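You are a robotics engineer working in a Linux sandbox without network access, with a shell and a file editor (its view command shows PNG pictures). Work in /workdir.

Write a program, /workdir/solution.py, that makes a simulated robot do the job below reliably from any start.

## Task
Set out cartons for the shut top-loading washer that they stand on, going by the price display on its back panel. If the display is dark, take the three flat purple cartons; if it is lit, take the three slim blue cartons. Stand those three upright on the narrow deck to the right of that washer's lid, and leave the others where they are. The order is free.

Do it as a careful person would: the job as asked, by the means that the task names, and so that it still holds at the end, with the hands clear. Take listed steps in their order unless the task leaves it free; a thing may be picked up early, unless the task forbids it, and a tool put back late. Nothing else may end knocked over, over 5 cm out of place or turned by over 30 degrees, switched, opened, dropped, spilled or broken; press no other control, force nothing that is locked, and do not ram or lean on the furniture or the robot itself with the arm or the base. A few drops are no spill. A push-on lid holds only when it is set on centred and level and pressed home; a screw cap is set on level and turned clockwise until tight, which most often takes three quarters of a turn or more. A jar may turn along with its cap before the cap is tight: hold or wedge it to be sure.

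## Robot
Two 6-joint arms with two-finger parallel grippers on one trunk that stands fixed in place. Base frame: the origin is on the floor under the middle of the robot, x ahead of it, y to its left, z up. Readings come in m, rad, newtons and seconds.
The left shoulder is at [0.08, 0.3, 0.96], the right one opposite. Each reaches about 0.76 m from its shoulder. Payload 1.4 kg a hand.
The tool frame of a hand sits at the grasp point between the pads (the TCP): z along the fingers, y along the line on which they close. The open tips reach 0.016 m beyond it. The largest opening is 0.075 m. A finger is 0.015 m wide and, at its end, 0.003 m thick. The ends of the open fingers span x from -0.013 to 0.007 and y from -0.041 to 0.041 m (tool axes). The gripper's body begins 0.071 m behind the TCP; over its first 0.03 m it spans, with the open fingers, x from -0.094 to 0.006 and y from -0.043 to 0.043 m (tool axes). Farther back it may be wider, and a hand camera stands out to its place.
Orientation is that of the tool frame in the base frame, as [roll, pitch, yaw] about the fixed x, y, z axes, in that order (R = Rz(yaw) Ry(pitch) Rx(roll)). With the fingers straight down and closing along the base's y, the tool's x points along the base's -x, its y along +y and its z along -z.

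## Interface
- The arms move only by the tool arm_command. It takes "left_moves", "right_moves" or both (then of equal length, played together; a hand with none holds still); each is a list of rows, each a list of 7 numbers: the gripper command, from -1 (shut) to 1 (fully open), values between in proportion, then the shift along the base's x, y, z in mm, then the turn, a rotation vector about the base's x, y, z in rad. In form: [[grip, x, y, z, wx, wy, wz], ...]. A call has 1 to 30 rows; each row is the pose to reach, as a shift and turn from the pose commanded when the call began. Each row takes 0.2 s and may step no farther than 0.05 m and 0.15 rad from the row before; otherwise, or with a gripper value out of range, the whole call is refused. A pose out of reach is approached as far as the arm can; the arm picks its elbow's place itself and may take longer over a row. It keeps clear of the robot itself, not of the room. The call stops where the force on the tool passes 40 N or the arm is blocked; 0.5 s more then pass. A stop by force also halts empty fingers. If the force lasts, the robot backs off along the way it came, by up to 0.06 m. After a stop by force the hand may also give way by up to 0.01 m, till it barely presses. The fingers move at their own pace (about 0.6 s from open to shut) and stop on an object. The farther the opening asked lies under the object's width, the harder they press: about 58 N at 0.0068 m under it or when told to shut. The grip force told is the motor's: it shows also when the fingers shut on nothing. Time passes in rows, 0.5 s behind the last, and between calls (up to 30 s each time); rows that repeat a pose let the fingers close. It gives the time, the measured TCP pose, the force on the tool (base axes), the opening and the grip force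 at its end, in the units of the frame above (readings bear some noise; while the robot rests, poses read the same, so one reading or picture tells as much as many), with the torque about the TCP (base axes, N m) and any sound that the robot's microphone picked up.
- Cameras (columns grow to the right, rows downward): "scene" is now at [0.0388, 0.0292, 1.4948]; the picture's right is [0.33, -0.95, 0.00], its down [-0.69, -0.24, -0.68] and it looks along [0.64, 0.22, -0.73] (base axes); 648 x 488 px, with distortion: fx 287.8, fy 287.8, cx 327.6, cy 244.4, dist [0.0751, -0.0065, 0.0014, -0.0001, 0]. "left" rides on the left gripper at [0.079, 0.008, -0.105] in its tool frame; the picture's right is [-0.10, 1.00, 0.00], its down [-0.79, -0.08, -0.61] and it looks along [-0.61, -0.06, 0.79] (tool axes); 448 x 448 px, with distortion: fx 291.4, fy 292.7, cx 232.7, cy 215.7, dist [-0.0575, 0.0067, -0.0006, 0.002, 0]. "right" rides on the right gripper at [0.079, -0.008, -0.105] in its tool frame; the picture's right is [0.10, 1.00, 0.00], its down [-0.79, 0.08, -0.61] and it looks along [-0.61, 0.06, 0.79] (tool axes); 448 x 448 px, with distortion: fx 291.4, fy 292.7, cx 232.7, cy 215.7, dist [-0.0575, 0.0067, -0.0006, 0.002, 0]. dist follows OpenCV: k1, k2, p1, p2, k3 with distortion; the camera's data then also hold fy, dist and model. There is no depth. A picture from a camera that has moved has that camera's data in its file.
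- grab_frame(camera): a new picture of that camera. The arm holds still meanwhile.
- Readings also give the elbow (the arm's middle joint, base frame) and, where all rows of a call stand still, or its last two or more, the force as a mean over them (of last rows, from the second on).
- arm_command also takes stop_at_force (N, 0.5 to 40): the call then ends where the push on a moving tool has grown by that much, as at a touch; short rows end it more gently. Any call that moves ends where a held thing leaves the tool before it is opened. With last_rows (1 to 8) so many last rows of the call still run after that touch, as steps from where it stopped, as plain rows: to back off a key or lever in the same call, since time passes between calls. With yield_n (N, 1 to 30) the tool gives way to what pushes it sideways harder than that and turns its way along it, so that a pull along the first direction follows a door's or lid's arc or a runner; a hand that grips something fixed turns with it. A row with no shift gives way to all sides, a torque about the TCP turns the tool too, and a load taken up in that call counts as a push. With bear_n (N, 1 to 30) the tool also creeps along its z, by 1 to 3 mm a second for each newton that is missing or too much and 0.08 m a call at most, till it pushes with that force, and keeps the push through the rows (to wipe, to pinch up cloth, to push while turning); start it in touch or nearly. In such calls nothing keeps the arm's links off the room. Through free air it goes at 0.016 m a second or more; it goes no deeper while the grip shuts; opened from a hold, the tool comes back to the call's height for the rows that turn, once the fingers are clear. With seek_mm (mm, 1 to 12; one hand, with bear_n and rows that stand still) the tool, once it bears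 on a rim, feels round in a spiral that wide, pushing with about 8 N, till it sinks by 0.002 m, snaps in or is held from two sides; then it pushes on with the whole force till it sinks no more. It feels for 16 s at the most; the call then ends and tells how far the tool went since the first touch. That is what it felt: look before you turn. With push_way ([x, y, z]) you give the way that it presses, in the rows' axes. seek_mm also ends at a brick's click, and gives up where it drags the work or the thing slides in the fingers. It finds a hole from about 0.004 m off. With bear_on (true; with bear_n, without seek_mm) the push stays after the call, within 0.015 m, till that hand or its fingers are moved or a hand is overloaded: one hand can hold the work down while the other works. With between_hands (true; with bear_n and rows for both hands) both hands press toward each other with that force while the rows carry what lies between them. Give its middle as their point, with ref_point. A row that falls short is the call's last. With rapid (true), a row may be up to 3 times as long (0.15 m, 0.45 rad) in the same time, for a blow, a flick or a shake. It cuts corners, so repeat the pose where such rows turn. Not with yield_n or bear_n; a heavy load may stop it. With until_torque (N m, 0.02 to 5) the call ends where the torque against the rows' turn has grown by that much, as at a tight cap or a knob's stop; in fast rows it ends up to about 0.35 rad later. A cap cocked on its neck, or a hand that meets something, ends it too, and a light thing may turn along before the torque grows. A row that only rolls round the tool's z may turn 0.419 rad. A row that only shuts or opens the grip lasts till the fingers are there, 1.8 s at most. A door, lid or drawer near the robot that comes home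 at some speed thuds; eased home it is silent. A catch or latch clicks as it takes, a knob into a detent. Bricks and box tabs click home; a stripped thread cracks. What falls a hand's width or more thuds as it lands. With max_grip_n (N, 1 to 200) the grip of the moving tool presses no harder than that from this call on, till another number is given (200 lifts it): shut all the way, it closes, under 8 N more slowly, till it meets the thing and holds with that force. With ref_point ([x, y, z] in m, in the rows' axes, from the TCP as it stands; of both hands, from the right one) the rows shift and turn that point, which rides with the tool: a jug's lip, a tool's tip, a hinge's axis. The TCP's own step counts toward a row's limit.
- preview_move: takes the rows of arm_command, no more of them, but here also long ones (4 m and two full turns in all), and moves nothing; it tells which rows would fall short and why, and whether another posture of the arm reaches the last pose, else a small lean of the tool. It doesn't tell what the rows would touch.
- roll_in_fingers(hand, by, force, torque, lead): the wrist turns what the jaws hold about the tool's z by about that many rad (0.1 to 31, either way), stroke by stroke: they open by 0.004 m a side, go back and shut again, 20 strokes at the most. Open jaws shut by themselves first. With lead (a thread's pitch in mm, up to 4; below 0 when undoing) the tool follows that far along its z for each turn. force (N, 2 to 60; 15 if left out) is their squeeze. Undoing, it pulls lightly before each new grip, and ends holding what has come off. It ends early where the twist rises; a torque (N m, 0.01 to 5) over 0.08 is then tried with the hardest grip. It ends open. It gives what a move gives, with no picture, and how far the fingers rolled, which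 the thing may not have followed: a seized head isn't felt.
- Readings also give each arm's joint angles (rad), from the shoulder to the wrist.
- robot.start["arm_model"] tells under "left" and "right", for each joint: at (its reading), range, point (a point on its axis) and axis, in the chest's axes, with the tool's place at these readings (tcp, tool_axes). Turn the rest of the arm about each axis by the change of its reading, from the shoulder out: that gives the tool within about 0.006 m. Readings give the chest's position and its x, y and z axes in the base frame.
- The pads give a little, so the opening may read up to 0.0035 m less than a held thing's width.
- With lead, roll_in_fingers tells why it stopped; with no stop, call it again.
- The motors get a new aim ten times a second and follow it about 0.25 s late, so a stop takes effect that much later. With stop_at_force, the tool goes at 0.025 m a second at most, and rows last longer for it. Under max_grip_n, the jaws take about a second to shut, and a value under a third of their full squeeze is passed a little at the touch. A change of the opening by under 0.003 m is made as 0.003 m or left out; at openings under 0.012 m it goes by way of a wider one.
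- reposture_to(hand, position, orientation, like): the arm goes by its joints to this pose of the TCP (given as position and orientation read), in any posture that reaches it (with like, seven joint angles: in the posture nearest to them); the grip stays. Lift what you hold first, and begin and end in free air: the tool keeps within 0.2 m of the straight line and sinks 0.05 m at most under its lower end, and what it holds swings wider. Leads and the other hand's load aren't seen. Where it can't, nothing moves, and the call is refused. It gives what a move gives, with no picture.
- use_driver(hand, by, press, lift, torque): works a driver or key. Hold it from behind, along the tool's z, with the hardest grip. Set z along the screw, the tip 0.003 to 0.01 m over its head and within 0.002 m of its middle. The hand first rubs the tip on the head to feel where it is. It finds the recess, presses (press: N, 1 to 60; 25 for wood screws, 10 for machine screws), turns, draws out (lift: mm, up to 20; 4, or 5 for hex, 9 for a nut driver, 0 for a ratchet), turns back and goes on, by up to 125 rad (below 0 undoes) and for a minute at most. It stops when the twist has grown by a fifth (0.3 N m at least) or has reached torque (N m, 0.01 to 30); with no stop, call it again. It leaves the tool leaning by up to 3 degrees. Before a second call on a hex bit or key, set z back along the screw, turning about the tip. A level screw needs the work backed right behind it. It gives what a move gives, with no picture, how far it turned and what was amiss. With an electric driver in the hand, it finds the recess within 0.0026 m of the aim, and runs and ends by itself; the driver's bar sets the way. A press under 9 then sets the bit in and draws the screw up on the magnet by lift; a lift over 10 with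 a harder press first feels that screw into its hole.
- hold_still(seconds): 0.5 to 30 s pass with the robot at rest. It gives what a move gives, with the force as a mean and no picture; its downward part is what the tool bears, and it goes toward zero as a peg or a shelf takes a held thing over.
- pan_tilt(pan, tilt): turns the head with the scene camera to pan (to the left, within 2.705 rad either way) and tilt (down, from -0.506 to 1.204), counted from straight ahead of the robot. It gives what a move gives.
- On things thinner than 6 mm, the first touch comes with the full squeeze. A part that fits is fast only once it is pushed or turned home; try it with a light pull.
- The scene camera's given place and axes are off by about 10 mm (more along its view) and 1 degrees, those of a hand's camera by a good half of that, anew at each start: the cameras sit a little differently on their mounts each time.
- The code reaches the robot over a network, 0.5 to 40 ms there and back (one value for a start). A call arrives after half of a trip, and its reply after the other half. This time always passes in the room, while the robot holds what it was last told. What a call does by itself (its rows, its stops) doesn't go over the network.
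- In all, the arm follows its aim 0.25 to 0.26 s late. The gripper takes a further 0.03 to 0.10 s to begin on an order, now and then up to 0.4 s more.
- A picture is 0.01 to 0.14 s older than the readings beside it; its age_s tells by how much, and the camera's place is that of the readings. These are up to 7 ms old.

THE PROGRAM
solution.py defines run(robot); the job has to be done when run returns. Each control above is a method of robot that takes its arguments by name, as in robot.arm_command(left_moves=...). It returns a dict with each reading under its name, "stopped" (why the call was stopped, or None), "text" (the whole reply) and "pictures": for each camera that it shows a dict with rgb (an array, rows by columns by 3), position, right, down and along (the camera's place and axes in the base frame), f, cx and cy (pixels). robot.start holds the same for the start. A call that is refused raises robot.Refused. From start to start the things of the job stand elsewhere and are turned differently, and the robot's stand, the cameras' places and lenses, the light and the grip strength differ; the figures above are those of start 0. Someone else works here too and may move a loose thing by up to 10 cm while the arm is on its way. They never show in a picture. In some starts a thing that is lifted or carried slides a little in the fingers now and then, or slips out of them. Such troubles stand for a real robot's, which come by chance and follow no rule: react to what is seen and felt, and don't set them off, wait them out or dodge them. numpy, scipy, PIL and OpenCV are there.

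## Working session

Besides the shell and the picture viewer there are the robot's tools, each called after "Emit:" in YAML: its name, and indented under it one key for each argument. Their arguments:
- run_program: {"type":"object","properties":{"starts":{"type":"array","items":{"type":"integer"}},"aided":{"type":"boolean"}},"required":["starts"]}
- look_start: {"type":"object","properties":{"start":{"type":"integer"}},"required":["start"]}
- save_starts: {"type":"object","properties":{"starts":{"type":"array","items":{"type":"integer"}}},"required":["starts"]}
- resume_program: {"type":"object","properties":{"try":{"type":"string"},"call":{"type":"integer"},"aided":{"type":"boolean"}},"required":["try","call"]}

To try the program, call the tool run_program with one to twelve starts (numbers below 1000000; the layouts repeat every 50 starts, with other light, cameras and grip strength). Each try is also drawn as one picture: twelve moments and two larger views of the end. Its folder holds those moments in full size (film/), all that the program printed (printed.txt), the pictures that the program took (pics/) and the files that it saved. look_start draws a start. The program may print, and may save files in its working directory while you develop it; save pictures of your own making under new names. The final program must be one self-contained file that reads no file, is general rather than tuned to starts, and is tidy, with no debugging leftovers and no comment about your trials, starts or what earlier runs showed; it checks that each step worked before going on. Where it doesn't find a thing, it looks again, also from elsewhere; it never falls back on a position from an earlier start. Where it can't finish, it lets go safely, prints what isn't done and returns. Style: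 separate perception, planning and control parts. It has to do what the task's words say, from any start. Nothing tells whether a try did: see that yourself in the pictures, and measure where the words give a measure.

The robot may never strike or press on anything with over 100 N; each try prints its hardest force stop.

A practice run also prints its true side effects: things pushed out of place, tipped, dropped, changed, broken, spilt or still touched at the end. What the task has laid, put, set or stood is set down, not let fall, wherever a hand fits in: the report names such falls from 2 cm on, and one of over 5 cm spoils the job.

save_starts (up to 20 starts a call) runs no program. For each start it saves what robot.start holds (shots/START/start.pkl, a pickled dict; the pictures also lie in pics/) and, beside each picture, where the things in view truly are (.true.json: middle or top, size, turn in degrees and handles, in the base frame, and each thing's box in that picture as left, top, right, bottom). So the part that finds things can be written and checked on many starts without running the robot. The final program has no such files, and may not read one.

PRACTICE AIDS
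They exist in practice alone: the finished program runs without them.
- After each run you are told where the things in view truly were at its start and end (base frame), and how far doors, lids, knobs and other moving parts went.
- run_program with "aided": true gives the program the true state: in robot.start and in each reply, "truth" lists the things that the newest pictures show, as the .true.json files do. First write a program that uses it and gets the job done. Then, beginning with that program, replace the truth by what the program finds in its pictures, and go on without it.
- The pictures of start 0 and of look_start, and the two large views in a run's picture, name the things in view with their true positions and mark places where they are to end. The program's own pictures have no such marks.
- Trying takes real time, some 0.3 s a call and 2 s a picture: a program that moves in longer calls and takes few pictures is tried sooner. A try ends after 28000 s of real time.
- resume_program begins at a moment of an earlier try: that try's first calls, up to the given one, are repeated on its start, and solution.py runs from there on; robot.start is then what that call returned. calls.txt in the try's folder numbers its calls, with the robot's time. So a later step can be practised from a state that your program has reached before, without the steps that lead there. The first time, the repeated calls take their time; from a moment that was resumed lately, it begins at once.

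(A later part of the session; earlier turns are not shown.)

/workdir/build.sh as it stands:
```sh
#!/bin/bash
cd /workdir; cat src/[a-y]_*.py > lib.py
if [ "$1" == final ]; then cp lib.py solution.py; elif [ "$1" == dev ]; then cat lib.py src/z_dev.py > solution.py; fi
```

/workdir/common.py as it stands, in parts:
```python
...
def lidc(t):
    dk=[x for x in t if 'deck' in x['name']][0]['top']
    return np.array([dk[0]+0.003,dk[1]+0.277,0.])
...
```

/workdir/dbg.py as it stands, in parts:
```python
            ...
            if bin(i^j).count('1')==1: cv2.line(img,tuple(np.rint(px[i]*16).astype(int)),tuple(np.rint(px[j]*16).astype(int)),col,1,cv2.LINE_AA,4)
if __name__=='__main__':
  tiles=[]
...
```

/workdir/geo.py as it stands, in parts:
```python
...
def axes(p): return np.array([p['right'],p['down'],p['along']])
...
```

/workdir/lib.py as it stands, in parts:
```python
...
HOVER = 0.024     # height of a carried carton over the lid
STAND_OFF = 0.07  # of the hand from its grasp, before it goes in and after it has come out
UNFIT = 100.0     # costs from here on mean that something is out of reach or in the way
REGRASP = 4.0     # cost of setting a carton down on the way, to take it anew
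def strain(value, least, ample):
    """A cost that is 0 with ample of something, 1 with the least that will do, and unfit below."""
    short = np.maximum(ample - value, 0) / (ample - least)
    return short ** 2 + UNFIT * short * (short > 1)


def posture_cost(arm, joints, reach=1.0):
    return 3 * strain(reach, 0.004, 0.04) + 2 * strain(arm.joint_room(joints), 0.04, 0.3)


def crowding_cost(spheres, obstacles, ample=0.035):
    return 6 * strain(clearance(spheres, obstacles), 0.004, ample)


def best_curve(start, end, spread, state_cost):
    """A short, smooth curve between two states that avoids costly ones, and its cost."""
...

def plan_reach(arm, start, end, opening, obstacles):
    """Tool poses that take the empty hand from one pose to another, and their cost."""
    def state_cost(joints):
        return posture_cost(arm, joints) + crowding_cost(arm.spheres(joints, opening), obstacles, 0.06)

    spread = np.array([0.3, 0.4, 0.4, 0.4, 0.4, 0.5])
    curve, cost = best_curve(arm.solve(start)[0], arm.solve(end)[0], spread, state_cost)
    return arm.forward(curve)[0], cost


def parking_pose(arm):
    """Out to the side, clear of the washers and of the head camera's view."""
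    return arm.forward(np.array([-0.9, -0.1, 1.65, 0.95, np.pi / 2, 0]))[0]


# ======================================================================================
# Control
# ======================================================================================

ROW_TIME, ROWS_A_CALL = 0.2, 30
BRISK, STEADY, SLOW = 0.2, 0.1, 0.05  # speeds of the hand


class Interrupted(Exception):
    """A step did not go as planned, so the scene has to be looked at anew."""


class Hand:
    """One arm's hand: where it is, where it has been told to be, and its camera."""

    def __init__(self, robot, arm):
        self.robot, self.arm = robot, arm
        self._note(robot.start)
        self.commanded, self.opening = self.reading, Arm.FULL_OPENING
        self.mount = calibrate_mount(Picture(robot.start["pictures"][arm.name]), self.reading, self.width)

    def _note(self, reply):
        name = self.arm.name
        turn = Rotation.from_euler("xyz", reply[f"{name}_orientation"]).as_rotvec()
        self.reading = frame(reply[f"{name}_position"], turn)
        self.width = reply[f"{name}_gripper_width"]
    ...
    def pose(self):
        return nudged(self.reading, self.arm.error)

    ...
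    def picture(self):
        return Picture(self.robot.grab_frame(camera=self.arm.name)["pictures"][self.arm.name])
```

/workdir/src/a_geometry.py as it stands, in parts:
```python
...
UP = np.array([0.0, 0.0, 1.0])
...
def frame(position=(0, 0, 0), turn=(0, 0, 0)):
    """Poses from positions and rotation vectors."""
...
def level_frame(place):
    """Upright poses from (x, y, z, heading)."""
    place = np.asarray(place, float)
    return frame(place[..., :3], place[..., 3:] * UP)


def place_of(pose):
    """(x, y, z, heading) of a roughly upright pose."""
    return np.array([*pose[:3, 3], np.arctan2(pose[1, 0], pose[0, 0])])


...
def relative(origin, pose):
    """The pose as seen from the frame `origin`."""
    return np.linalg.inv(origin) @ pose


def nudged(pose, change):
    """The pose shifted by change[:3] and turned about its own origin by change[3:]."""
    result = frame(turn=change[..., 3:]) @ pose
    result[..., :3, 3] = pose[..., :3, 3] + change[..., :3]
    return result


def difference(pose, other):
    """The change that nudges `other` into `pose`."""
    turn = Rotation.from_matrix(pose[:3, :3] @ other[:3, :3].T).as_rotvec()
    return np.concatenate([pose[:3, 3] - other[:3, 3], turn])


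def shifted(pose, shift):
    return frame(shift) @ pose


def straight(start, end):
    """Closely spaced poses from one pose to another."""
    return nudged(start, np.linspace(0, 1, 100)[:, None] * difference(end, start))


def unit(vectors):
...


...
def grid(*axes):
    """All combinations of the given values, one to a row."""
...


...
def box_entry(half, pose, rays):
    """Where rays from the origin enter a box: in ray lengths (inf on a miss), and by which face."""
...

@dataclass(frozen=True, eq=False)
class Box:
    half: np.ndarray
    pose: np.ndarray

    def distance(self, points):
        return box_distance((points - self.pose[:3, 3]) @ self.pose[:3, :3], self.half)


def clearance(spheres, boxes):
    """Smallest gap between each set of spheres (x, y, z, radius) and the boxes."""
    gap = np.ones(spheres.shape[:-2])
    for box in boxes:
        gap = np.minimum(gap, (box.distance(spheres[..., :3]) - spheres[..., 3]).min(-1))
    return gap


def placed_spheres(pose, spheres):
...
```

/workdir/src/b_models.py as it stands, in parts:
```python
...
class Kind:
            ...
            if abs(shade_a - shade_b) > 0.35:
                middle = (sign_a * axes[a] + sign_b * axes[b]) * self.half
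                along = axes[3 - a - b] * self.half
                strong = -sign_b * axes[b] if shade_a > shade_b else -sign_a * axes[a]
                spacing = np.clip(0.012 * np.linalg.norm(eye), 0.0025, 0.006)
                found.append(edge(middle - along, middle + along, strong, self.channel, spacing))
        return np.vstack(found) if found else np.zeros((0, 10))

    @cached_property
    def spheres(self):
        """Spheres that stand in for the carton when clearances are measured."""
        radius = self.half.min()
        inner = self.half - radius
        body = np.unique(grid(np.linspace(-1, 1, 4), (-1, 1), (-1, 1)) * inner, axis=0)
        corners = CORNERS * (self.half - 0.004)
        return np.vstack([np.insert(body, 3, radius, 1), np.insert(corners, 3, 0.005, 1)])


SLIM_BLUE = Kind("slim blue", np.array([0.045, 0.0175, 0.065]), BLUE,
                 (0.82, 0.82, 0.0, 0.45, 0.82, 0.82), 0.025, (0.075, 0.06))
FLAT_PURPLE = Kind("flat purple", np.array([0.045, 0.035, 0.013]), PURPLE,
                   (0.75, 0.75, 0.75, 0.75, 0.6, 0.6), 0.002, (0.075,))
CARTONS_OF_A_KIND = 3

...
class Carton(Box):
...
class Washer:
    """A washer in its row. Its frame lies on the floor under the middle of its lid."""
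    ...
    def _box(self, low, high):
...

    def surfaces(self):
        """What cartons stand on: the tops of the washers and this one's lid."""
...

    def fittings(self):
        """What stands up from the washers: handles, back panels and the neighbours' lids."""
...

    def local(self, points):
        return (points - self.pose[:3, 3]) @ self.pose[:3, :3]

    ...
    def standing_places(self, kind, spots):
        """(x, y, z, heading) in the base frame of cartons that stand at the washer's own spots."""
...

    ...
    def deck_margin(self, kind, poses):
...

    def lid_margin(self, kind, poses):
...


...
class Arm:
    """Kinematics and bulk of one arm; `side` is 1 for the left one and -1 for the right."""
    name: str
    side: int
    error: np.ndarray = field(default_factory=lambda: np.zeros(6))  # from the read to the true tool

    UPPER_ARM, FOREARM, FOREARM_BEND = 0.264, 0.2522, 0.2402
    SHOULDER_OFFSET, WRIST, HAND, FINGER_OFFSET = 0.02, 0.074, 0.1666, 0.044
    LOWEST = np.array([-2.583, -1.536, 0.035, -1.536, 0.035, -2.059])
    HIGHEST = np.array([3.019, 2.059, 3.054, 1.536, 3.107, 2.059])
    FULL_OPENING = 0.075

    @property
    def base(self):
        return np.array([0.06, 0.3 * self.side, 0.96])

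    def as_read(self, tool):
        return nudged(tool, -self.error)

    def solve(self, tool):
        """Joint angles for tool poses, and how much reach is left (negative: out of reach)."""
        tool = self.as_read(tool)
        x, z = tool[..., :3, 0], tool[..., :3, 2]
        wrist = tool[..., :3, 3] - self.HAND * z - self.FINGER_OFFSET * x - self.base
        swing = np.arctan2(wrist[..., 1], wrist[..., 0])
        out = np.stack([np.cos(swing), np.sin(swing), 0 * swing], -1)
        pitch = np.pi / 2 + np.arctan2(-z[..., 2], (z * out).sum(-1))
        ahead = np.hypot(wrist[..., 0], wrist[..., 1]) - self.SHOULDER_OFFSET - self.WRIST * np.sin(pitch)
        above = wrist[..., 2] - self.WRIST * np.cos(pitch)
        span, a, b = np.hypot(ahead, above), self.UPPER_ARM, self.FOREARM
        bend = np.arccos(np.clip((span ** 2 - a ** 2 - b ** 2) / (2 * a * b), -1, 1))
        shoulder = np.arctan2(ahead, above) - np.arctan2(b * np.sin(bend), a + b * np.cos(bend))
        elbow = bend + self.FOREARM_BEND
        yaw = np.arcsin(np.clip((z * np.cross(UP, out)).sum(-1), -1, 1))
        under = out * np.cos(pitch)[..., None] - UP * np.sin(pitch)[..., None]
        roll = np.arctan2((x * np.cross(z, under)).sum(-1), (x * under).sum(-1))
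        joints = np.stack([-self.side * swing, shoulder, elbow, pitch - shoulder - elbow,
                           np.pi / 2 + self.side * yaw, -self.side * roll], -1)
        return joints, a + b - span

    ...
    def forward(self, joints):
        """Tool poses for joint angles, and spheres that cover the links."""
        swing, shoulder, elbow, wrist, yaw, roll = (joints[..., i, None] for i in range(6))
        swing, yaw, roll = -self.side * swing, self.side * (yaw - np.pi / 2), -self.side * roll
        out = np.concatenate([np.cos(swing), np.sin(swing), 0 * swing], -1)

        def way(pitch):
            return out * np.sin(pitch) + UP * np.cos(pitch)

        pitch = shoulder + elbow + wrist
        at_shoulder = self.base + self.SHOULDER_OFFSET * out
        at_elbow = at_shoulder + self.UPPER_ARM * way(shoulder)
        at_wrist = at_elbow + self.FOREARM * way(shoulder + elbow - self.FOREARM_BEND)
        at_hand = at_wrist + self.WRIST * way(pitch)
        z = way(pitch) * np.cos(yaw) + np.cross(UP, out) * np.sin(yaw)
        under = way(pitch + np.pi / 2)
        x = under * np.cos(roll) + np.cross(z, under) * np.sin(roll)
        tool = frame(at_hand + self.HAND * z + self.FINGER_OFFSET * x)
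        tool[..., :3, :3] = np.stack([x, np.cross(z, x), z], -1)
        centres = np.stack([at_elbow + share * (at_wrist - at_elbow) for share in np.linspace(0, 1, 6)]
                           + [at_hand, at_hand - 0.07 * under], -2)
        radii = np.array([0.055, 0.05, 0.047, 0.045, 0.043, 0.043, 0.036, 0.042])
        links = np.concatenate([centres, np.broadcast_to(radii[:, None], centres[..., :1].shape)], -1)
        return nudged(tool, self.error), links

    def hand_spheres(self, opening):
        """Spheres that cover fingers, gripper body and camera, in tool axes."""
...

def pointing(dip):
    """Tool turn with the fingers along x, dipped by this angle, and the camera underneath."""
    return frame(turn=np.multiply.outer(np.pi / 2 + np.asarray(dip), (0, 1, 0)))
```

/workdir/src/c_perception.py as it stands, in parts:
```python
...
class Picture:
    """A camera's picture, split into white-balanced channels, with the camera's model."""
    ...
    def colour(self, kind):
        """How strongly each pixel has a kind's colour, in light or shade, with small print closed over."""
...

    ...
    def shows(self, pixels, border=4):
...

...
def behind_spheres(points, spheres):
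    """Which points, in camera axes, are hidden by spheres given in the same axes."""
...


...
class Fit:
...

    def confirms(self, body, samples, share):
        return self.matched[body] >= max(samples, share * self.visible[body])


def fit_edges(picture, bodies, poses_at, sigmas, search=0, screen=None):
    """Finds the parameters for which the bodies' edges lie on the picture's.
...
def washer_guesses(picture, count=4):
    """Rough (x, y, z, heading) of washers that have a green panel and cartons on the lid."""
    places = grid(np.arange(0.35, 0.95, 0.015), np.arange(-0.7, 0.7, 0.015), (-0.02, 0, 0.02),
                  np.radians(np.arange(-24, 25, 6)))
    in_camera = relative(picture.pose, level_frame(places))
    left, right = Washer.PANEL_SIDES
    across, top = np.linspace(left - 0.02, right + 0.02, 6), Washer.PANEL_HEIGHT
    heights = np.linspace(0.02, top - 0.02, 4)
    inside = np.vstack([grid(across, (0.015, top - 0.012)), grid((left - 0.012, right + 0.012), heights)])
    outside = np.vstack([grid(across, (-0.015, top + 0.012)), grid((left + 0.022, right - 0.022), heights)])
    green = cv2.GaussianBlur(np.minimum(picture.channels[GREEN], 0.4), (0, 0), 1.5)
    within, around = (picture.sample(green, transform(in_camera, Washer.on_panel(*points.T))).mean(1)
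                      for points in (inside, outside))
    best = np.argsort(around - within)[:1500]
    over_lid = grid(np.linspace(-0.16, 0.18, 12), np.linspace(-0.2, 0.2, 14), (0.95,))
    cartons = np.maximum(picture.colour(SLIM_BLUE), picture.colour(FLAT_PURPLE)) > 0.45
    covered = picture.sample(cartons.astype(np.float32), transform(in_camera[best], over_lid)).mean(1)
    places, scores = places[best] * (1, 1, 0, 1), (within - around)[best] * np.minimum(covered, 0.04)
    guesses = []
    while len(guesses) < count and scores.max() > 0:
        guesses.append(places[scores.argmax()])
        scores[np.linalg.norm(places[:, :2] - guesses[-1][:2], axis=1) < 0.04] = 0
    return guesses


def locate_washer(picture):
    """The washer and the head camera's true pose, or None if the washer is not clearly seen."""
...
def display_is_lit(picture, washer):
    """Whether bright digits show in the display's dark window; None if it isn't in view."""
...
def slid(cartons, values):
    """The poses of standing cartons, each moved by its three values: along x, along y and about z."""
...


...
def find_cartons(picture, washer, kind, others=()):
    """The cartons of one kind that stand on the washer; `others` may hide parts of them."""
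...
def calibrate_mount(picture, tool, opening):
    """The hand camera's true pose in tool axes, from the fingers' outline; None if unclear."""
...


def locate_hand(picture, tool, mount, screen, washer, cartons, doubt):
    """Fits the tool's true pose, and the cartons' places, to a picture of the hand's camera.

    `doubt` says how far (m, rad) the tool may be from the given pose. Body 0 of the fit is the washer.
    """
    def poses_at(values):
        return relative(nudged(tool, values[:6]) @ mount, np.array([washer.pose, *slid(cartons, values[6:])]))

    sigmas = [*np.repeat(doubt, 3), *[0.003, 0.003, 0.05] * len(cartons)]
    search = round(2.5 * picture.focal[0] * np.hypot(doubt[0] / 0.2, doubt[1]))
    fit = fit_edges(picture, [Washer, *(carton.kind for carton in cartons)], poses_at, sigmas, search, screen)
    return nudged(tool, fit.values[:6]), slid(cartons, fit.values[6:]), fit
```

```bash
cd /workdir && python - <<'EOF'
s=open('src/b_models.py').read()
s=s.replace('''    error: np.ndarray = field(default_factory=lambda: np.zeros(6))  # from the read to the true tool
''','''    errors: np.ndarray = field(default_factory=lambda: np.zeros(9))  # of the 6 joints and the base's place
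''')
s=s.replace('''    FULL_OPENING = 0.075
''','''    FULL_OPENING = 0.075
    LIKELY_ERRORS = np.array([0.004, 0.005, 0.005, 0.04, 0.03, 0.04, 0.012, 0.008, 0.006])
''')
s=s.replace('''        return np.array([0.06, 0.3 * self.side, 0.96])

    def as_read(self, tool):
        return nudged(tool, -self.error)
''','''        return np.array([0.06, 0.3 * self.side, 0.96]) + self.errors[6:]

    def as_read(self, tool):
        """What the robot reads when the tool is truly at these poses."""
        return Arm(self.name, self.side).forward(self.solve(tool)[0])[0]

    def as_true(self, reading):
        return self.forward(Arm(self.name, self.side).solve(reading)[0])[0]

    def learn(self, reading, tool):
        """Changes the errors in the likeliest way that makes this reading stand for this pose."""
        steps = np.diag(self.LIKELY_ERRORS)
        for _ in range(2):
            now = self.as_true(reading)
            slopes = np.column_stack([difference(replace(self, errors=self.errors + 0.01 * step).as_true(reading), now)
                                      for step in steps]) / 0.01
            self.errors = self.errors + steps @ np.linalg.lstsq(slopes, difference(tool, now), rcond=None)[0]
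''')
s=s.replace('''        tool = self.as_read(tool)
''','')
s=s.replace("        return joints, a + b - span","        return joints - self.errors[:6], a + b - span")
s=s.replace("        swing, shoulder, elbow, wrist, yaw, roll = (joints[..., i, None] for i in range(6))","        swing, shoulder, elbow, wrist, yaw, roll = np.moveaxis(joints + self.errors[:6], -1, 0)[..., None]")
s=s.replace("return nudged(tool, self.error), links","return tool, links")
# holds
s=s.replace('''    @cached_property
    def spheres(self):''','''    @cached_property
    def holds(self):
        """Tool poses in the carton's axes: over either end, with the fingers dipped by various angles."""
        dips = np.radians(np.arange(10, 91, 10))
        point = self.half * (1, 0, 1) - (0.025, 0, self.grip_depth)
        return np.vstack([frame(point * (-1, 1, 1)) @ pointing(dips), frame(point) @ pointing(np.pi - dips)])

    @cached_property
    def spheres(self):''')
a=s.index('def pointing(dip)')
p=s[a:]; s=s[:a]
s+='''@dataclass(frozen=True, eq=False)
class Scene:
    """The washer with what was seen on it."""
    washer: Washer
    cartons: list
    unseen: list  # boxes over the places where a flat carton might lie hidden

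    def without(self, *cartons):
        return replace(self, cartons=[carton for carton in self.cartons if carton not in cartons])

    def obstacles(self):
        return [*self.washer.fittings(), *self.cartons]


'''
open('src/b_models.py','w').write(s)
s=open('src/a_geometry.py').read()
s=s.replace('def place_of(pose)',p.strip()+'\n\n\ndef place_of(pose)')
open('src/a_geometry.py','w').write(s)

s=open('src/c_perception.py').read()
a=s.index('def locate_hand')
s=s[:a]+'''def hidden_places(eye, cartons):
    """Boxes as high as a flat carton over the part of the lid that each tall one hides from the eye."""
    boxes = []
    for carton in cartons:
        away = (carton.pose[:3, 3] - eye) * (1, 1, 0)
        length = np.linalg.norm(away) * 2 * carton.half[2] / (eye[2] - carton.pose[2, 3] - carton.half[2])
        middle = carton.pose[:2, 3] + unit(away)[:2] * (length / 2 + 0.035)
        boxes.append(Box(np.array([length / 2, 0.065, 2 * FLAT_PURPLE.half[2]]),
                         level_frame([*middle, Washer.LID_TOP, np.arctan2(away[1], away[0])])))
    return boxes


def has_changed(picture, earlier, washer, screen):
    """Whether a carton's colour has come or gone over the washer, other than behind the spheres."""
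    change = np.max([np.abs(picture.colour(kind) - earlier.colour(kind)) for kind in KINDS], axis=0)
    pixels = np.argwhere(cv2.erode(change, np.ones((3, 3))) > 0.4)[:, ::-1]
    if not len(pixels):
        return False
    rays, room = picture.rays(pixels), washer.room_for_cartons()
    over_washer = np.isfinite(box_entry(room.half, relative(picture.pose, room.pose), rays)[0])
    screen = placed_spheres(np.linalg.inv(picture.pose), screen + (0, 0, 0, 0.025))
    return (over_washer & ~behind_spheres(2 * rays, screen)).sum() > 30


@dataclass
class Sighting:
    """What a hand's camera tells."""
    tool: np.ndarray   # the tool's true pose, or None if the surroundings were not recognised
    cartons: dict      # the pose of each standing carton that was recognised
    hold: np.ndarray   # the tool in the axes of the held carton, or None if none was recognised


def locate_hand(picture, tool, mount, screen, scene, doubt, held=None):
    """Fits the tool's true pose, and the cartons' poses, to a picture of the hand's camera.

    `doubt` says how far (m, rad) the tool may be from the given pose, and `held` is the
    carton in the fingers, with its pose in tool axes.
    """
    standing = 6 + 3 * len(scene.cartons)
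    sigmas = [*np.repeat(doubt, 3), *[0.003, 0.003, 0.06] * len(scene.cartons)]
    bodies = [Washer, *(carton.kind for carton in scene.cartons)]
    if held:
        sigmas += [0.008, 0.002, 0.008, 0.02, 0.12, 0.05]
        bodies.append(held.kind)

    def in_fingers(values):
        pivot = np.linalg.inv(held.pose)[:3, 3]
        return held.pose @ frame(pivot + values[:3], values[3:]) @ frame(-pivot)

    def poses_at(values):
        poses = np.array([scene.washer.pose, *slid(scene.cartons, values[6:standing])])
        poses = relative(nudged(tool, values[:6]) @ mount, poses)
        return [*poses, relative(mount, in_fingers(values[standing:]))] if held else poses

    search = round(2.5 * picture.focal[0] * np.hypot(doubt[0] / 0.15, doubt[1]))
    fit = fit_edges(picture, bodies, poses_at, sigmas, search, placed_spheres(np.linalg.inv(mount), screen))
    poses = slid(scene.cartons, fit.values[6:standing])
    return Sighting(
        nudged(tool, fit.values[:6]) if fit.confirms(slice(1 + len(scene.cartons)), 40, 0.45) else None,
        {carton: poses[index] for index, carton in enumerate(scene.cartons) if fit.confirms(1 + index, 20, 0.45)},
        np.linalg.inv(in_fingers(fit.values[standing:])) if held and fit.confirms(-1, 20, 0.45) else None)


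'''
s=s.replace('''    def confirms(self, body, samples, share):
        return self.matched[body] >= max(samples, share * self.visible[body])
''','''    def confirms(self, bodies, samples, share):
        return self.matched[bodies].sum() >= max(samples, share * self.visible[bodies].sum())
''')
s=s.replace("np.maximum(picture.colour(SLIM_BLUE), picture.colour(FLAT_PURPLE)) > 0.45","np.max([picture.colour(kind) for kind in KINDS], axis=0) > 0.45")
open('src/c_perception.py','w').write(s)
s=open('src/b_models.py').read()
s=s.replace("CARTONS_OF_A_KIND = 3","KINDS = (SLIM_BLUE, FLAT_PURPLE)\nCARTONS_OF_A_KIND = 3")
s=s.replace('''    def local(self, points):''','''    def room_for_cartons(self):
        """The space over lid and deck that standing cartons may take up."""
        return self._box((-0.2, -0.36, self.TOP), (0.22, 0.25, self.LID_TOP + 2 * SLIM_BLUE.half[2]))

    def local(self, points):''')
open('src/b_models.py','w').write(s)

s=open('src/d_planning.py').read()
a=s.index('def plan_reach')
s=s[:a]+'''def plan_reach(arm, start, end, opening, obstacles):
    """Tool poses that take the empty hand from one pose to another, and their cost."""
    def state_cost(joints):
        return posture_cost(arm, joints) + crowding_cost(arm.spheres(joints, opening), obstacles, 0.06)

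    spread = np.array([0.3, 0.4, 0.4, 0.4, 0.4, 0.5])
    curve, cost = best_curve(arm.solve(start)[0], arm.solve(end)[0], spread, state_cost)
    return arm.forward(curve)[0], cost


def hovering(kind, poses):
    """The poses of standing cartons, raised to the height at which they are carried."""
    return shifted(poses, np.multiply.outer(Washer.LID_TOP + HOVER + kind.half[2] - poses[..., 2, 3], UP))


def plan_carry(arm, kind, hold, start, end, scene):
    """Tool poses that carry a carton, upright and low, from one pose to another, and their cost."""
    def state_cost(places):
        poses = level_frame(places)
        joints, reach = arm.solve(poses @ hold)
        load = placed_spheres(poses, kind.spheres)
        bulk = np.concatenate([load, arm.spheres(joints, 2 * kind.half[1])], -2)
        return (posture_cost(arm, joints, reach) + crowding_cost(bulk, scene.obstacles())
                + crowding_cost(bulk, scene.washer.surfaces(), HOVER - 0.002)
                + np.minimum(crowding_cost(bulk, scene.unseen, 0.02), 5)
                + 15 * (places[..., 2] - end[2, 3]).clip(0))

    curve, cost = best_curve(place_of(start), place_of(end), np.array([0.08, 0.08, 0.05, 0.5]), state_cost)
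    return level_frame(curve) @ hold, cost


def parking_pose(arm):
    """Out to the side, clear of the washers and of the head camera's view."""
    return arm.forward(np.array([-0.9, -0.1, 1.65, 0.95, np.pi / 2, 0]))[0]


def lookout_pose(arm, washer):
    """Above the cartons' height and short of the lid, with the hand's camera aimed across it."""
    to_lid = (washer.pose[:3, 3] - arm.base)[:2]
    place = arm.base[:2] + unit(to_lid) * np.clip(np.linalg.norm(to_lid) - 0.25, 0.28, 0.48)
    return level_frame([*place, 1.13, np.arctan2(to_lid[1], to_lid[0])]) @ pointing(np.radians(55))


def ways_out(tools):
    """Shifts from tool poses to their stand-offs: back along the fingers, or straight up."""
    back = -tools[..., :3, 2]
    return STAND_OFF * np.stack([back, np.broadcast_to(UP, back.shape)], -2)


def access_cost(arm, tools, opening, scene):
    """The cost, for each of the ways out, of going to tool poses with open fingers and lifting from there."""
    shifts = ways_out(tools)[..., None, :] * np.linspace(0, 1, 3)[:, None]
    joints, reach = arm.solve(shifted(tools[..., None, None, :, :], shifts))
    lifting = posture_cost(arm, *arm.solve(shifted(tools, HOVER * UP)))
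    costs = np.maximum(posture_cost(arm, joints, reach).max(-1), lifting[..., None]) + (0, 0.3)
    usable = costs < UNFIT
    spheres = arm.spheres(joints[usable], opening)
    costs[usable] += (crowding_cost(spheres, scene.obstacles()) + crowding_cost(spheres, scene.washer.surfaces(), 0.025)
                      + np.minimum(crowding_cost(spheres, scene.unseen, 0.02), 2)).max(-1)
    return costs


def put_cost(arm, kind, holds, spots, scene):
    """The cost of standing a carton at each spot, for each hold and each way out."""
    crowding = crowding_cost(placed_spheres(spots, kind.spheres) + (0, 0, 0, 0.008), scene.obstacles())
    crowding += np.minimum(crowding_cost(placed_spheres(spots, kind.spheres), scene.unseen, 0.02), UNFIT)
    return access_cost(arm, spots[:, None] @ holds, kind.openings[-1], scene) + crowding[:, None, None]


@dataclass(frozen=True, eq=False)
class Grasp:
    arm: Arm
    carton: Carton
    hold: np.ndarray     # the tool in the axes of the carton, once that is held
    tool: np.ndarray     # where the fingers shut
    way_out: np.ndarray  # from there to the stand-off
    opening: float
    cost: float


def plan_grasps(arm, carton, scene, failed=()):
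    """The best grasp of a carton for each of its kind's holds.

    Where the hand cannot line up with the carton it comes at it askew, and the fingers turn it.
    """
    kind, holds = carton.kind, carton.kind.holds
    skews, ends = grid(np.radians(np.arange(-35, 36, 5)), (0, np.pi)).T
    tools = (carton.pose @ frame(turn=ends[:, None] * UP))[:, None] @ holds
    tools = nudged(tools, np.multiply.outer(skews, (0, 0, 0, *UP))[:, None])
    steepness = np.arcsin(-holds[:, 2, 2].clip(-1, 1))
    awkward = 4 * (skews[:, None] / 0.5) ** 2 + 0.6 * (steepness - 0.8) ** 2 + 0.5 * (holds[:, 2, 0] > 0.01)
    for other in failed:
        awkward = awkward + 5 * np.exp(-((tools - other.tool)[..., :3, :] ** 2 * (8, 8, 8, 400)).sum((-1, -2)))
    costs = []
    for opening in kind.openings:
        fit = clearance(placed_spheres(tools, arm.hand_spheres(opening)), [carton])
        costs.append(access_cost(arm, tools, opening, scene.without(carton))
                     + (awkward + 3 * strain(fit, 0.001, 0.02))[..., None])
    grasps = []
    for index, options in enumerate(np.moveaxis(costs, 2, 0)):
        opening, variant, way = np.unravel_index(options.argmin(), options.shape)
        tool = tools[variant, index]
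        grasps.append(Grasp(arm, carton, holds[index], tool, ways_out(tool)[way], kind.openings[opening],
                            options.min()))
    return grasps


@dataclass(frozen=True, eq=False)
class Move:
    """A grasp, and the spots where that carton may be stood, with what each costs from there on."""
    grasp: Grasp
    spots: np.ndarray
    prospects: np.ndarray


def choose_spot(move, hold, scene):
    """The best of a move's spots for a carton held in this way, the way out from it, and the cost."""
    arm, kind = move.grasp.arm, move.grasp.carton.kind
    costs = put_cost(arm, kind, hold[None], move.spots, scene)[:, 0] + move.prospects[:, None]
    spot, way = np.unravel_index(costs.argmin(), costs.shape)
    return move.spots[spot], ways_out(move.spots[spot] @ hold)[way], costs.min()


class Planner:
    """Finds the next move, so that the cartons that are still waiting also find room on the deck."""

    def __init__(self, arms, scene, waiting):
        self.arms, self.scene, self.waiting, self.kind = arms, scene, waiting, waiting[0].kind
        spots = self._spots(np.arange(-0.16, 0.16, 0.02), Washer.DECK_MIDDLE[1] + np.arange(-3, 4) / 100, 15)
        edging = 4 * strain(scene.washer.deck_margin(self.kind, spots), 0.008, 0.035)
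        spots, edging = spots[edging < UNFIT], edging[edging < UNFIT]
        puts = self._put_table(spots, scene.without(*waiting)) + edging[:, None]
        kept = np.argsort(puts.min(1))[:400]
        self.deck, self.edging, self.puts = spots[kept], edging[kept], puts[kept]

    def _spots(self, xs, ys, degrees):
        spots = grid(xs, ys, np.radians(np.arange(0, 360, degrees)))
        return level_frame(self.scene.washer.standing_places(self.kind, spots))

    def _put_table(self, spots, scene):
        """Costs by spot and by grip, the grips being all holds of the one arm and then of the other."""
        return np.hstack([put_cost(arm, self.kind, self.kind.holds, spots, scene).min(-1) for arm in self.arms])

    def _grasps(self, carton, scene, failed=()):
        grasps = [grasp for arm in self.arms for grasp in plan_grasps(arm, carton, scene, failed)]
        return grasps, np.array([grasp.cost for grasp in grasps])

    @cached_property
    def _clashes(self):
        """The cost of using one spot of the deck (columns) when another one (rows) is taken."""
        arms, holds = np.divmod(self.puts.argmin(1), len(self.kind.holds))
        hands = np.array([placed_spheres(spot @ self.kind.holds[hold],
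                                         self.arms[arm].hand_spheres(self.kind.openings[-1]))
                          for spot, arm, hold in zip(self.deck, arms, holds)])
        bulk = np.concatenate([hands, placed_spheres(self.deck, self.kind.spheres) + (0, 0, 0, 0.008)], 1)
        return np.array([crowding_cost(bulk, [Box(self.kind.half, spot)]) for spot in self.deck])

    def _rest_cost(self, rest):
        """For each spot of the deck, the least cost of bringing the rest there once it is taken."""
        values = []
        for carton in rest:
            picks = self._grasps(carton, self.scene.without(*self.waiting))[1]
            regrasped = min(picks.min(), UNFIT / 4) + REGRASP + 2 + self.puts.min(1)
            values.append(np.minimum((picks + self.puts).min(1), regrasped) + self._clashes)
        if len(values) < 2:
            return values[0].min(1) if values else np.zeros(len(self.deck))
        either_order = np.minimum(self._clashes, self._clashes.T)
        return np.array([(one[:, None] + other + either_order).min() for one, other in zip(*values)])

    def _moves(self, carton, failed):
        """The best way to take a carton straight to the deck and, if it promises more, to the lid first."""
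        around = self.scene.without(carton)
        grasps, picks = self._grasps(carton, self.scene, failed)
        rest = self._rest_cost([other for other in self.waiting if other is not carton])
        onward = (self._put_table(self.deck, around) + (self.edging + rest)[:, None]).min(0)
        yield Move(grasps[np.argmin(picks + onward)], self.deck, self.edging + rest)
        if picks.min() + REGRASP + onward.min() < (picks + onward).min():
            lid = self._spots(np.arange(-0.12, 0.15, 0.035), np.arange(-0.16, 0.17, 0.04), 30)
            lid = lid[self.scene.washer.lid_margin(self.kind, lid) > 0.01]
            puts = self._put_table(lid, around)
            prospects = (puts + onward).min(1) + REGRASP
            yield Move(grasps[np.argmin(picks + (puts + prospects[:, None]).min(0))], lid, prospects)

    def _total_cost(self, move):
        grasp, around = move.grasp, self.scene.without(move.grasp.carton)
        spot, _, cost = choose_spot(move, grasp.hold, around)
        if grasp.cost + cost >= UNFIT:
            return UNFIT
        start, end = hovering(self.kind, np.array([grasp.tool @ np.linalg.inv(grasp.hold), spot]))
        return grasp.cost + cost + 0.5 * plan_carry(grasp.arm, self.kind, grasp.hold, start, end, around)[1]

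    def best_move(self, failed):
        """The move to make next, shunning grasps like the failed ones; None if there is none."""
        moves = [move for carton in self.waiting for move in self._moves(carton, failed)]
        costs = [self._total_cost(move) for move in moves]
        return moves[np.argmin(costs)] if min(costs) < UNFIT else None


'''
open('src/d_planning.py','w').write(s)
EOF
cat > t_plan.py <<'EOF'
from lib import *
import common,time,sys,pickle,lib
np.set_printoptions(suppress=True,linewidth=200,precision=2)
def true_scene(s):
    d,t=common.load(s); L=common.lidc(t); W=Washer(level_frame([*L,0]))
    C=[Carton(k.half,level_frame([*b['centre'],np.radians(b['yaw']+o)]),k) for b in t for n,k,o in(('dye',SLIM_BLUE,0),('dryer',FLAT_PURPLE,90)) if n in b['name']]
    return Scene(W,C,[])
def hd(T): return round(np.degrees(np.arctan2(-T[0,1],T[1,1])))
if __name__=='__main__':
  for s in map(int,sys.argv[1:]):
    sc=true_scene(s); arms=[Arm('left',1),Arm('right',-1)]; t0=time.time(); out=f'{s} L{sc.washer.pose[:2,3]}'
    for k in range(6):
        wait=[c for c in sc.cartons if c.kind is SLIM_BLUE and sc.washer.deck_margin(c.kind,c.pose)<0]
        if not wait: break
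        tall=[c for c in sc.cartons if c.kind is SLIM_BLUE]
        sc=replace(sc,unseen=hidden_places(np.array([.04,.03,1.49]),wait) if len(sc.cartons)<6 else [])
        m=Planner(arms,sc,wait).best_move([])
        if m is None: out+=' NO PLAN'; break
        g=m.grasp; ar=sc.without(g.carton); spot,way,c=choose_spot(m,g.hold,ar)
        st,en=hovering(SLIM_BLUE,np.array([g.tool@np.linalg.inv(g.hold),spot])); r,cc=plan_carry(g.arm,SLIM_BLUE,g.hold,st,en,ar)
        _,cr=plan_reach(g.arm,parking_pose(g.arm),shifted(g.tool,g.way_out),g.opening,sc.obstacles()+sc.washer.surfaces())
        skew=(hd(g.tool)-hd(g.carton.pose)+90)%180-90; dip=round(np.degrees(np.arctan2(-g.hold[2,2],g.hold[0,2])))
        pc=put_cost(g.arm,SLIM_BLUE,g.hold[None],spot[None],ar).min()
        out+=f' | {g.arm.name[0]} d{dip} sk{skew}{"n" if g.opening<.07 else ""}{"u" if g.way_out[2]>.069 and dip!=90 else ""} p{g.cost:.1f} {(1000*sc.washer.local(spot[:3,3])[:2]+(0,277)).round().astype(int)}{hd(spot)} q{pc:.1f} c{cc:.0f} h{1000*(r[:,2,3].max()-r[0,2,3]):.0f} r{cr:.0f}'
        sc=replace(sc,cartons=ar.cartons+[replace(g.carton,pose=spot)])
    print(out,f'{time.time()-t0:.0f}s',flush=True)
EOF
./build.sh; export OMP_NUM_THREADS=1; python t_plan.py 0 36 & python t_plan.py 47 40; wait
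```

```text
47 L[0.56 0.26] | l d50 sk0 p0.6 [-120    0]-15 q0.0 c1 h0 r5 NO PLAN 9s
0 L[0.61 0.21] | r d10 sk-15 p1.7 [100   0]0 q0.1 c5 h22 r4 | l d20 sk-10n p2.5 [-40   0]0 q0.0 c10 h34 r4 | l d20 sk5 p0.4 [-160    0]-90 q0.3 c4 h0 r4 16s
40 L[0.56 0.16] | r d30 sk5n p3.2 [100   0]0 q0.0 c7 h0 r6 | l d10 sk30u p6.7 [-40   0]0 q0.1 c10 h27 r4 | r d30 sk0 p0.1 [-160    0]75 q0.0 c13 h31 r5 12s
36 L[0.66 0.16] | r d10 sk0 p0.3 [100   0]15 q0.1 c9 h39 r5 | l d10 sk0 p0.2 [-40   0]-15 q0.1 c8 h23 r5 | l d10 sk30 p7.6 [-160    0]-75 q1.9 c9 h9 r4 11s
```

```bash
cd /workdir && cat > src/e_control.py <<'EOF'
# ======================================================================================
# Control
# ======================================================================================

ROW_TIME, ROWS_A_CALL = 0.2, 30
BRISK, STEADY, SLOW = 0.2, 0.09, 0.05  # speeds of the hand
GRIP_FORCE, TOUCH_FORCE = 15.0, 5.0


class Interrupted(Exception):
    """A step did not go as planned, so the scene has to be looked at anew."""


class Head:
    """The head camera."""

    def __init__(self, robot):
        self.robot = robot
        self.pose = None  # its true pose, once that has been measured where it now looks

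    def turn(self, pan, tilt):
        self.robot.pan_tilt(pan=float(pan), tilt=float(tilt))
        self.pose = None

    def picture(self):
        picture = Picture(self.robot.grab_frame(camera="scene")["pictures"]["scene"])
        if self.pose is not None:
            picture.pose = self.pose
        return picture


class Hand:
    """One arm's hand: where it is, where it has been told to be, and its camera."""

    def __init__(self, robot, arm):
        self.robot, self.arm = robot, arm
        self._note(robot.start)
        self.commanded, self.opening = self.reading, Arm.FULL_OPENING
        self.mount = calibrate_mount(Picture(robot.start["pictures"][arm.name]), self.reading, self.width)
        self.located = False

    def _note(self, reply):
        name = self.arm.name
        turn = Rotation.from_euler("xyz", reply[f"{name}_orientation"]).as_rotvec()
        self.reading = frame(reply[f"{name}_position"], turn)
        self.width = reply[f"{name}_gripper_width"]

    @property
    def pose(self):
        return self.arm.as_true(self.reading)

    def spheres(self):
        return self.arm.spheres(self.arm.solve(self.pose)[0], self.width)

    def _send(self, poses, **options):
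        """Commands the poses, one to a row. Returns why the arm stopped early, if it did."""
        grip = 2 * self.opening / Arm.FULL_OPENING - 1
        for first in range(0, len(poses), ROWS_A_CALL):
            part = poses[first:first + ROWS_A_CALL]
            rows = [[grip, *(difference(pose, self.commanded) * np.repeat((1000, 1), 3)).tolist()]
                    for pose in part]
            reply = self.robot.arm_command(**{f"{self.arm.name}_moves": rows}, **options)
            self._note(reply)
            if reply["stopped"] or distance(self.reading, part[-1]) > 0.03:
                way = np.vstack([straight(a, b) for a, b in zip([self.commanded, *part], part)])
                self.commanded = way[distance(way, self.reading).argmin()]
                return reply["stopped"] or "the arm fell short"
            self.commanded = part[-1]
        return None

    def _glide(self, poses, speed):
        """Goes through closely spaced commanded poses, with a gentle start and end."""
        steps = np.array([difference(b, a) for a, b in zip(poses, poses[1:])])
        lengths = np.maximum(np.linalg.norm(steps[:, :3], axis=1), 0.35 * np.linalg.norm(steps[:, 3:], axis=1))
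        covered = np.concatenate([[0], np.cumsum(lengths)])
        count = int(covered[-1] / (speed * ROW_TIME)) + 3
        pace = np.minimum(np.minimum(np.arange(count) + 1, count - np.arange(count)), 3)
        marks = np.cumsum(pace) / pace.sum() * covered[-1]
        stop = self._send(poses[np.minimum(np.searchsorted(covered, marks), len(poses) - 1)])
        if stop:
            raise Interrupted(stop)

    def follow(self, route, speed):
        """Takes the tool along closely spaced poses."""
        poses = self.arm.as_read(route)
        fading = np.linspace(1, 0, len(poses))[:, None] * difference(self.commanded, poses[0])
        self._glide(nudged(poses, fading), speed)

    def move_to(self, goal, speed=SLOW):
        self.follow(straight(self.pose, goal), speed)

    def trim(self, goal):
        """Makes up for how far the soft joints have left the tool from its goal."""
        for _ in range(2):
            if distance(self.pose, goal) > 0.003:
                change = 0.7 * difference(self.arm.as_read(goal), self.reading)
                self._glide(straight(self.commanded, nudged(self.commanded, change)), SLOW)

    def lower(self, depth):
        """Goes down until the tool meets something, or by this depth. Returns whether it met something."""
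        drops = np.linspace(0, depth, int(depth / 0.0025) + 2)[1:]
        return bool(self._send(shifted(self.commanded, -drops[:, None] * UP), stop_at_force=TOUCH_FORCE))

    def set_fingers(self, opening):
        self.opening = opening
        self._send([self.commanded] * 3, max_grip_n=GRIP_FORCE)

    def picture(self):
        picture = Picture(self.robot.grab_frame(camera=self.arm.name)["pictures"][self.arm.name])
        if self.mount is None:
            self.mount = calibrate_mount(picture, self.reading, self.width)
        mount = relative(self.reading, picture.pose) if self.mount is None else self.mount
        picture.pose = self.pose @ mount
        return picture

    def look(self, scene, held=None):
        """Takes a picture, learns from it where the hand truly is, and returns what it shows."""
        picture = self.picture()
        mount = relative(self.pose, picture.pose)
        doubt = (0.005, 0.012) if self.located else (0.01, 0.04)
        sighting = locate_hand(picture, self.pose, mount, self.arm.hand_spheres(self.width), scene, doubt, held)
        if sighting.tool is not None:
            self.arm.learn(self.reading, sighting.tool)
            self.located = True
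        return sighting


EOF
cat > src/f_job.py <<'EOF'
# ======================================================================================
# The job
# ======================================================================================

MOST_MOVES = 14


class Unfinished(Exception):
    """The job cannot be done."""


class Job:
    def __init__(self, robot):
        self.robot, self.head = robot, Head(robot)
        self.hands = {arm: Hand(robot, arm) for arm in (Arm("left", 1), Arm("right", -1))}
        self.washer = self.kind = self.scene = self.overview = None
        self.failed = []

    # ---- Finding things

    def find_washer(self, picture):
        """Locates the washer, turning the head if need be, and returns the picture that shows it."""
        for pan, tilt in ((0, 0.8), (0.5, 0.8), (-0.5, 0.8), (0, 0.55), (None, None)):
            found = locate_washer(picture)
            if found:
                self.washer, self.head.pose = found
                picture.pose = self.head.pose
                return picture
            if pan is not None:
                self.head.turn(pan, tilt)
                picture = self.head.picture()
        raise Unfinished("no shut washer with cartons on it was found")

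    def prepare(self):
        """Finds the washer, clears the view of it, reads its display and locates the hands."""
        eye = self.find_washer(Picture(self.robot.start["pictures"]["scene"])).pose[:3, 3]
        for hand in self.hands.values():
            rise = Washer.TOP + 0.09 - hand.pose[2, 3]
            if rise > 0:
                hand.move_to(shifted(hand.pose, (-0.02, 0, rise)), STEADY)
            self.go_above(hand, parking_pose(hand.arm))
        x, y, z = self.washer.room_for_cartons().pose[:3, 3] - eye
        self.head.turn(np.arctan2(y, x), np.arctan2(-z, np.hypot(x, y)))
        lit = display_is_lit(self.find_washer(self.head.picture()), self.washer)
        if lit is None:
            raise Unfinished("the washer's display could not be read")
        self.kind = SLIM_BLUE if lit else FLAT_PURPLE
        print(f"The display is {'lit' if lit else 'dark'}: the {self.kind.name} cartons are wanted.")
        self.survey()
        for hand in self.hands.values():
            self.go_above(hand, lookout_pose(hand.arm, self.washer))
            hand.look(self.scene)
            self.go_above(hand, parking_pose(hand.arm))

    def survey(self):
        """Finds the cartons with the head camera and, if a wanted one is missing, with the hands' cameras."""
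        self.overview = self.head.picture()
        tall = find_cartons(self.overview, self.washer, SLIM_BLUE)
        flat = find_cartons(self.overview, self.washer, FLAT_PURPLE, tall)
        unseen = hidden_places(self.head.pose[:3, 3], tall) if len(flat) < CARTONS_OF_A_KIND else []
        self.scene = Scene(self.washer, tall + flat, unseen)

    def wanted(self):
        return [carton for carton in self.scene.cartons if carton.kind is self.kind]

    def waiting(self):
        return [carton for carton in self.wanted() if self.washer.deck_margin(self.kind, carton.pose) < 0]

    def check_undisturbed(self, hand, *handled):
        """Makes sure, with the head camera, that the cartons are still where the survey found them."""
        screen = np.vstack([hand.spheres(), *(placed_spheres(pose, self.kind.spheres) for pose in handled)])
        if has_changed(self.head.picture(), self.overview, self.washer, screen):
            raise Interrupted("something on the washer has been moved")

    # ---- Moving the empty hands

    def go_above(self, hand, goal):
        """Takes a hand to a pose, keeping out of the whole space where cartons may stand."""
        obstacles = [*self.washer.surfaces(), *self.washer.fittings(), self.washer.room_for_cartons()]
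        hand.follow(plan_reach(hand.arm, hand.pose, goal, hand.opening, obstacles)[0], BRISK)

    def route_to(self, hand, goal):
        obstacles = [*self.washer.surfaces(), *self.scene.obstacles()]
        return plan_reach(hand.arm, hand.pose, goal, hand.opening, obstacles)

    def withdraw(self, hand, way_out=None):
        """Opens the fingers, draws them clear of the carton that they may be around, and parks the hand."""
        if hand.opening < self.kind.openings[-1]:
            hand.set_fingers(self.kind.openings[-1])
        if way_out is not None:
            hand.move_to(shifted(hand.pose, way_out))
        hand.follow(self.route_to(hand, parking_pose(hand.arm))[0], BRISK)

    # ---- Moving a carton

    def aim(self, hand, grasp):
        """The grasp's tool pose, corrected by where the hand's camera now sees the carton."""
        sighting = hand.look(self.scene)
        if sighting.tool is None or grasp.carton not in sighting.cartons:
            raise Interrupted("the carton is not where it was seen")
        return sighting.cartons[grasp.carton] @ relative(grasp.carton.pose, grasp.tool)

    def approach(self, hand, grasp):
        """Brings the hand to the grasp's stand-off and returns where it is to shut."""
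        hand.opening = grasp.opening
        route, cost = self.route_to(hand, shifted(grasp.tool, grasp.way_out))
        if cost >= UNFIT:
            raise Interrupted("there is no clear way to the carton")
        gaps = clearance(hand.arm.spheres(hand.arm.solve(route)[0], hand.opening), self.scene.cartons)
        pause = np.clip(np.argmax(gaps < 0.08), 20, len(route) - 20)
        hand.follow(route[:pause + 1], BRISK)
        self.check_undisturbed(hand)
        hand.follow(route[pause:], STEADY)
        self.check_undisturbed(hand)
        return self.aim(hand, grasp)

    def take(self, hand, grasp, tool):
        """Goes in, shuts the fingers on the carton and lifts it."""
        hand.move_to(shifted(tool, grasp.way_out))
        hand.trim(shifted(tool, grasp.way_out))
        hand.move_to(tool)
        hand.trim(self.aim(hand, grasp))
        self.check_undisturbed(hand)
        hand.set_fingers(0)
        self.check_grip(hand)

    def check_grip(self, hand):
        if not -0.005 < hand.width - 2 * self.kind.half[1] < 0.02:
            raise Interrupted("the carton is not in the fingers")

    def hold_of(self, hand, hold, scene):
        """How the carton now sits in the fingers; the hand's own place is measured along with it."""
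        self.check_grip(hand)
        sighting = hand.look(scene, Carton(self.kind.half, np.linalg.inv(hold), self.kind))
        return hold if sighting.hold is None else sighting.hold

    def carry(self, hand, move, hold):
        """Lifts the held carton and brings it over its spot. Returns spot, way out and hold."""
        scene = self.scene.without(move.grasp.carton)
        hand.move_to(shifted(hand.pose, (Washer.LID_TOP + HOVER + self.kind.half[2]
                                         - move.grasp.carton.pose[2, 3]) * UP))
        hold = self.hold_of(hand, hold, scene)
        spot, way_out, cost = choose_spot(move, hold, scene)
        start = hand.pose @ np.linalg.inv(hold)
        route, carry_cost = plan_carry(hand.arm, self.kind, hold, hovering(self.kind, start),
                                       hovering(self.kind, spot), scene)
        if max(cost, carry_cost) >= UNFIT:
            return level_frame([*start[:2, 3], move.grasp.carton.pose[2, 3], place_of(start)[3]]), move.grasp.way_out, hold
        hand.follow(route, STEADY)
        return spot, way_out, self.hold_of(hand, hold, scene)

    def set_down(self, hand, spot, hold):
        """Lowers the held carton until it stands on the surface."""
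        hand.move_to(shifted(spot, 0.022 * UP) @ hold)
        hand.trim(shifted(spot, 0.022 * UP) @ hold)
        hand.move_to(shifted(spot, 0.012 * UP) @ hold)
        for _ in range(4):
            before = hand.pose[2, 3]
            touched = hand.lower(max(before - (spot @ hold)[2, 3], 0) + 0.008)
            if touched and (hand.pose[2, 3] < (spot @ hold)[2, 3] + 0.003 or before - hand.pose[2, 3] < 0.0015):
                break

    def make_move(self, move):
        grasp, hand = move.grasp, self.hands[move.grasp.arm]
        way_out = None
        try:
            tool = self.approach(hand, grasp)
            way_out = grasp.way_out
            self.take(hand, grasp, tool)
            spot, way_out, hold = self.carry(hand, move, relative(tool @ np.linalg.inv(grasp.hold), hand.pose))
            self.set_down(hand, spot, hold)
            self.scene = replace(self.scene, cartons=[*self.scene.without(grasp.carton).cartons,
                                                      replace(grasp.carton, pose=spot)])
        except Interrupted as why:
            print(f"Starting this carton anew: {why}.")
            self.failed.append(grasp)
        self.withdraw(hand, way_out)

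    def do(self):
        self.prepare()
        for _ in range(MOST_MOVES):
            self.survey()
            if not self.waiting():
                break
            move = Planner(list(self.hands), self.scene, self.waiting()).best_move(self.failed)
            if move is None:
                raise Unfinished("no way was found to bring the remaining cartons to the deck")
            self.make_move(move)
        standing = len(self.wanted()) - len(self.waiting())
        if standing < CARTONS_OF_A_KIND:
            raise Unfinished(f"only {standing} of the {self.kind.name} cartons stand on the deck")


def run(robot):
    try:
        Job(robot).do()
        print("Done: the three cartons stand on the deck.")
    except (Unfinished, Interrupted) as why:
        print(f"Not done: {why}.")
EOF
python - <<'EOF'
s=open('/workdir/src/a_geometry.py').read()
s=s.replace('''def shifted(pose''','''def distance(pose, other):
    return np.linalg.norm(pose[..., :3, 3] - other[..., :3, 3], axis=-1)


def shifted(pose''')
open('/workdir/src/a_geometry.py','w').write(s)
EOF
cat > src/z_dev.py <<'EOF'


# ---------------- dev
import pickle, time, traceback
LOG=[]; TRACE=[]
np.set_printoptions(suppress=True,linewidth=200,precision=1)
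def say(*a): TRACE.append(' '.join(map(str,a)))
def hd(T): return round(np.degrees(np.arctan2(-T[0,1],T[1,1])))
def pl(T): return f"{(1000*T[:3,3]).round().astype(int).tolist()}{hd(T)}"
class Spy:
    def __init__(s,r): s._r=r; s.start=r.start; s.Refused=r.Refused; LOG.append(('start',{},r.start))
    def __getattr__(s,n):
        f=getattr(s._r,n)
        def g(**kw):
            rep=f(**kw); LOG.append((n,kw,rep))
            if rep.get('stopped'): say('   STOP',len(LOG)-1,rep['t'],rep['stopped'][:110])
            snd=[k for k in rep if 'sound' in k or 'hear' in k]
            if snd: say('   SOUND',len(LOG)-1,[rep[k] for k in snd])
            if n=='grab_frame' and rep.get('truth') and kw['camera']=='scene':
                say('   truth',len(LOG)-1,[((1000*np.array(t['centre'])).round().astype(int).tolist(),round(t['yaw']),t.get('tilt')) for t in rep['truth'] if 'dye' in t['name']])
            return rep
        return g
def wrap(owner,name,after):
    f=getattr(owner,name) if owner else globals()[name]
    def g(*a,**k):
        try: r=f(*a,**k)
        except Interrupted as e: say('  INT in',name,len(LOG)-1,e); raise
        after(r,*a); return r
    if owner: setattr(owner,name,g)
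    else: globals()[name]=g
FITS=[]
wrap(None,'fit_edges',lambda r,*a:FITS.append(r))
def on_look(r,pic,tool,mount,screen,scene,doubt,held=None):
    f=FITS[-1]; e=f.values
    say('  look',len(LOG)-1,'OK' if r.tool is not None else 'FAIL',e[:3]*1000,np.degrees(e[3:6]),' '.join(f'{m}/{v}' for m,v in zip(f.matched,f.visible)),
        ('held %s %s %s'%(r.hold is not None,e[-6:-3]*1000,np.degrees(e[-3:]))) if held else [ (difference(p,c.pose)[[0,1,5]]*(1000,1000,57.3)).round().astype(int).tolist() for c,p in r.cartons.items() if c.kind is SLIM_BLUE])
    LOG.append(('look',dict(tool=tool,mount=mount,screen=screen,W=scene.washer.pose,C=[(c.kind.name,c.pose) for c in scene.cartons],doubt=doubt,held=held.pose if held else None),{})) if 0 else LOOKS.append((len(LOG)-1,tool,mount,screen,scene.washer.pose,[(c.kind.name,c.pose) for c in scene.cartons],doubt,held.pose if held else None))
LOOKS=[]
wrap(None,'locate_hand',on_look)
wrap(Job,'survey',lambda r,j:say('survey',len(LOG)-1,pl(j.washer.pose),[pl(c.pose) for c in j.wanted()],len(j.scene.cartons),'margins',[round(1000*float(j.washer.deck_margin(c.kind,c.pose))) for c in j.wanted() if c not in j.waiting()]))
def on_move(m,*a):
    if m is None: return
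    g=m.grasp; say('MOVE',g.arm.name,pl(g.carton.pose),'dip',round(np.degrees(np.arctan2(-g.hold[2,2],g.hold[0,2]))),'skew',(hd(g.tool)-hd(g.carton.pose)+90)%180-90,'open',g.opening,'way',g.way_out*1000,'cost',round(g.cost,1),'to','deck' if m.spots[0,2,3]<.98 else 'LID')
wrap(Planner,'best_move',on_move)
wrap(Hand,'set_fingers',lambda r,h,o:say('  fingers',len(LOG)-1,o,'->',h.width,pl(h.pose)))
wrap(Hand,'lower',lambda r,h,d:say('  lower',len(LOG)-1,round(d*1000),r,pl(h.pose)))
wrap(Job,'carry',lambda r,j,h,*a:say('  carried',len(LOG)-1,'spot',pl(r[0]),'toolz',round(1000*(r[0]@r[2])[2,3]),'w',h.width))
for n in('approach','take','set_down','withdraw'): wrap(Job,n,lambda *a:None)
_run=run
def run(robot):
    try: _run(Spy(robot))
    except Exception: say(traceback.format_exc()); raise
    finally:
        pickle.dump((LOG,LOOKS),open('log.pkl','wb')); open('trace.txt','w').write('\n'.join(TRACE)+'\n')
EOF
./build.sh dev; python -c "import solution"
```

```text
(no output)
```

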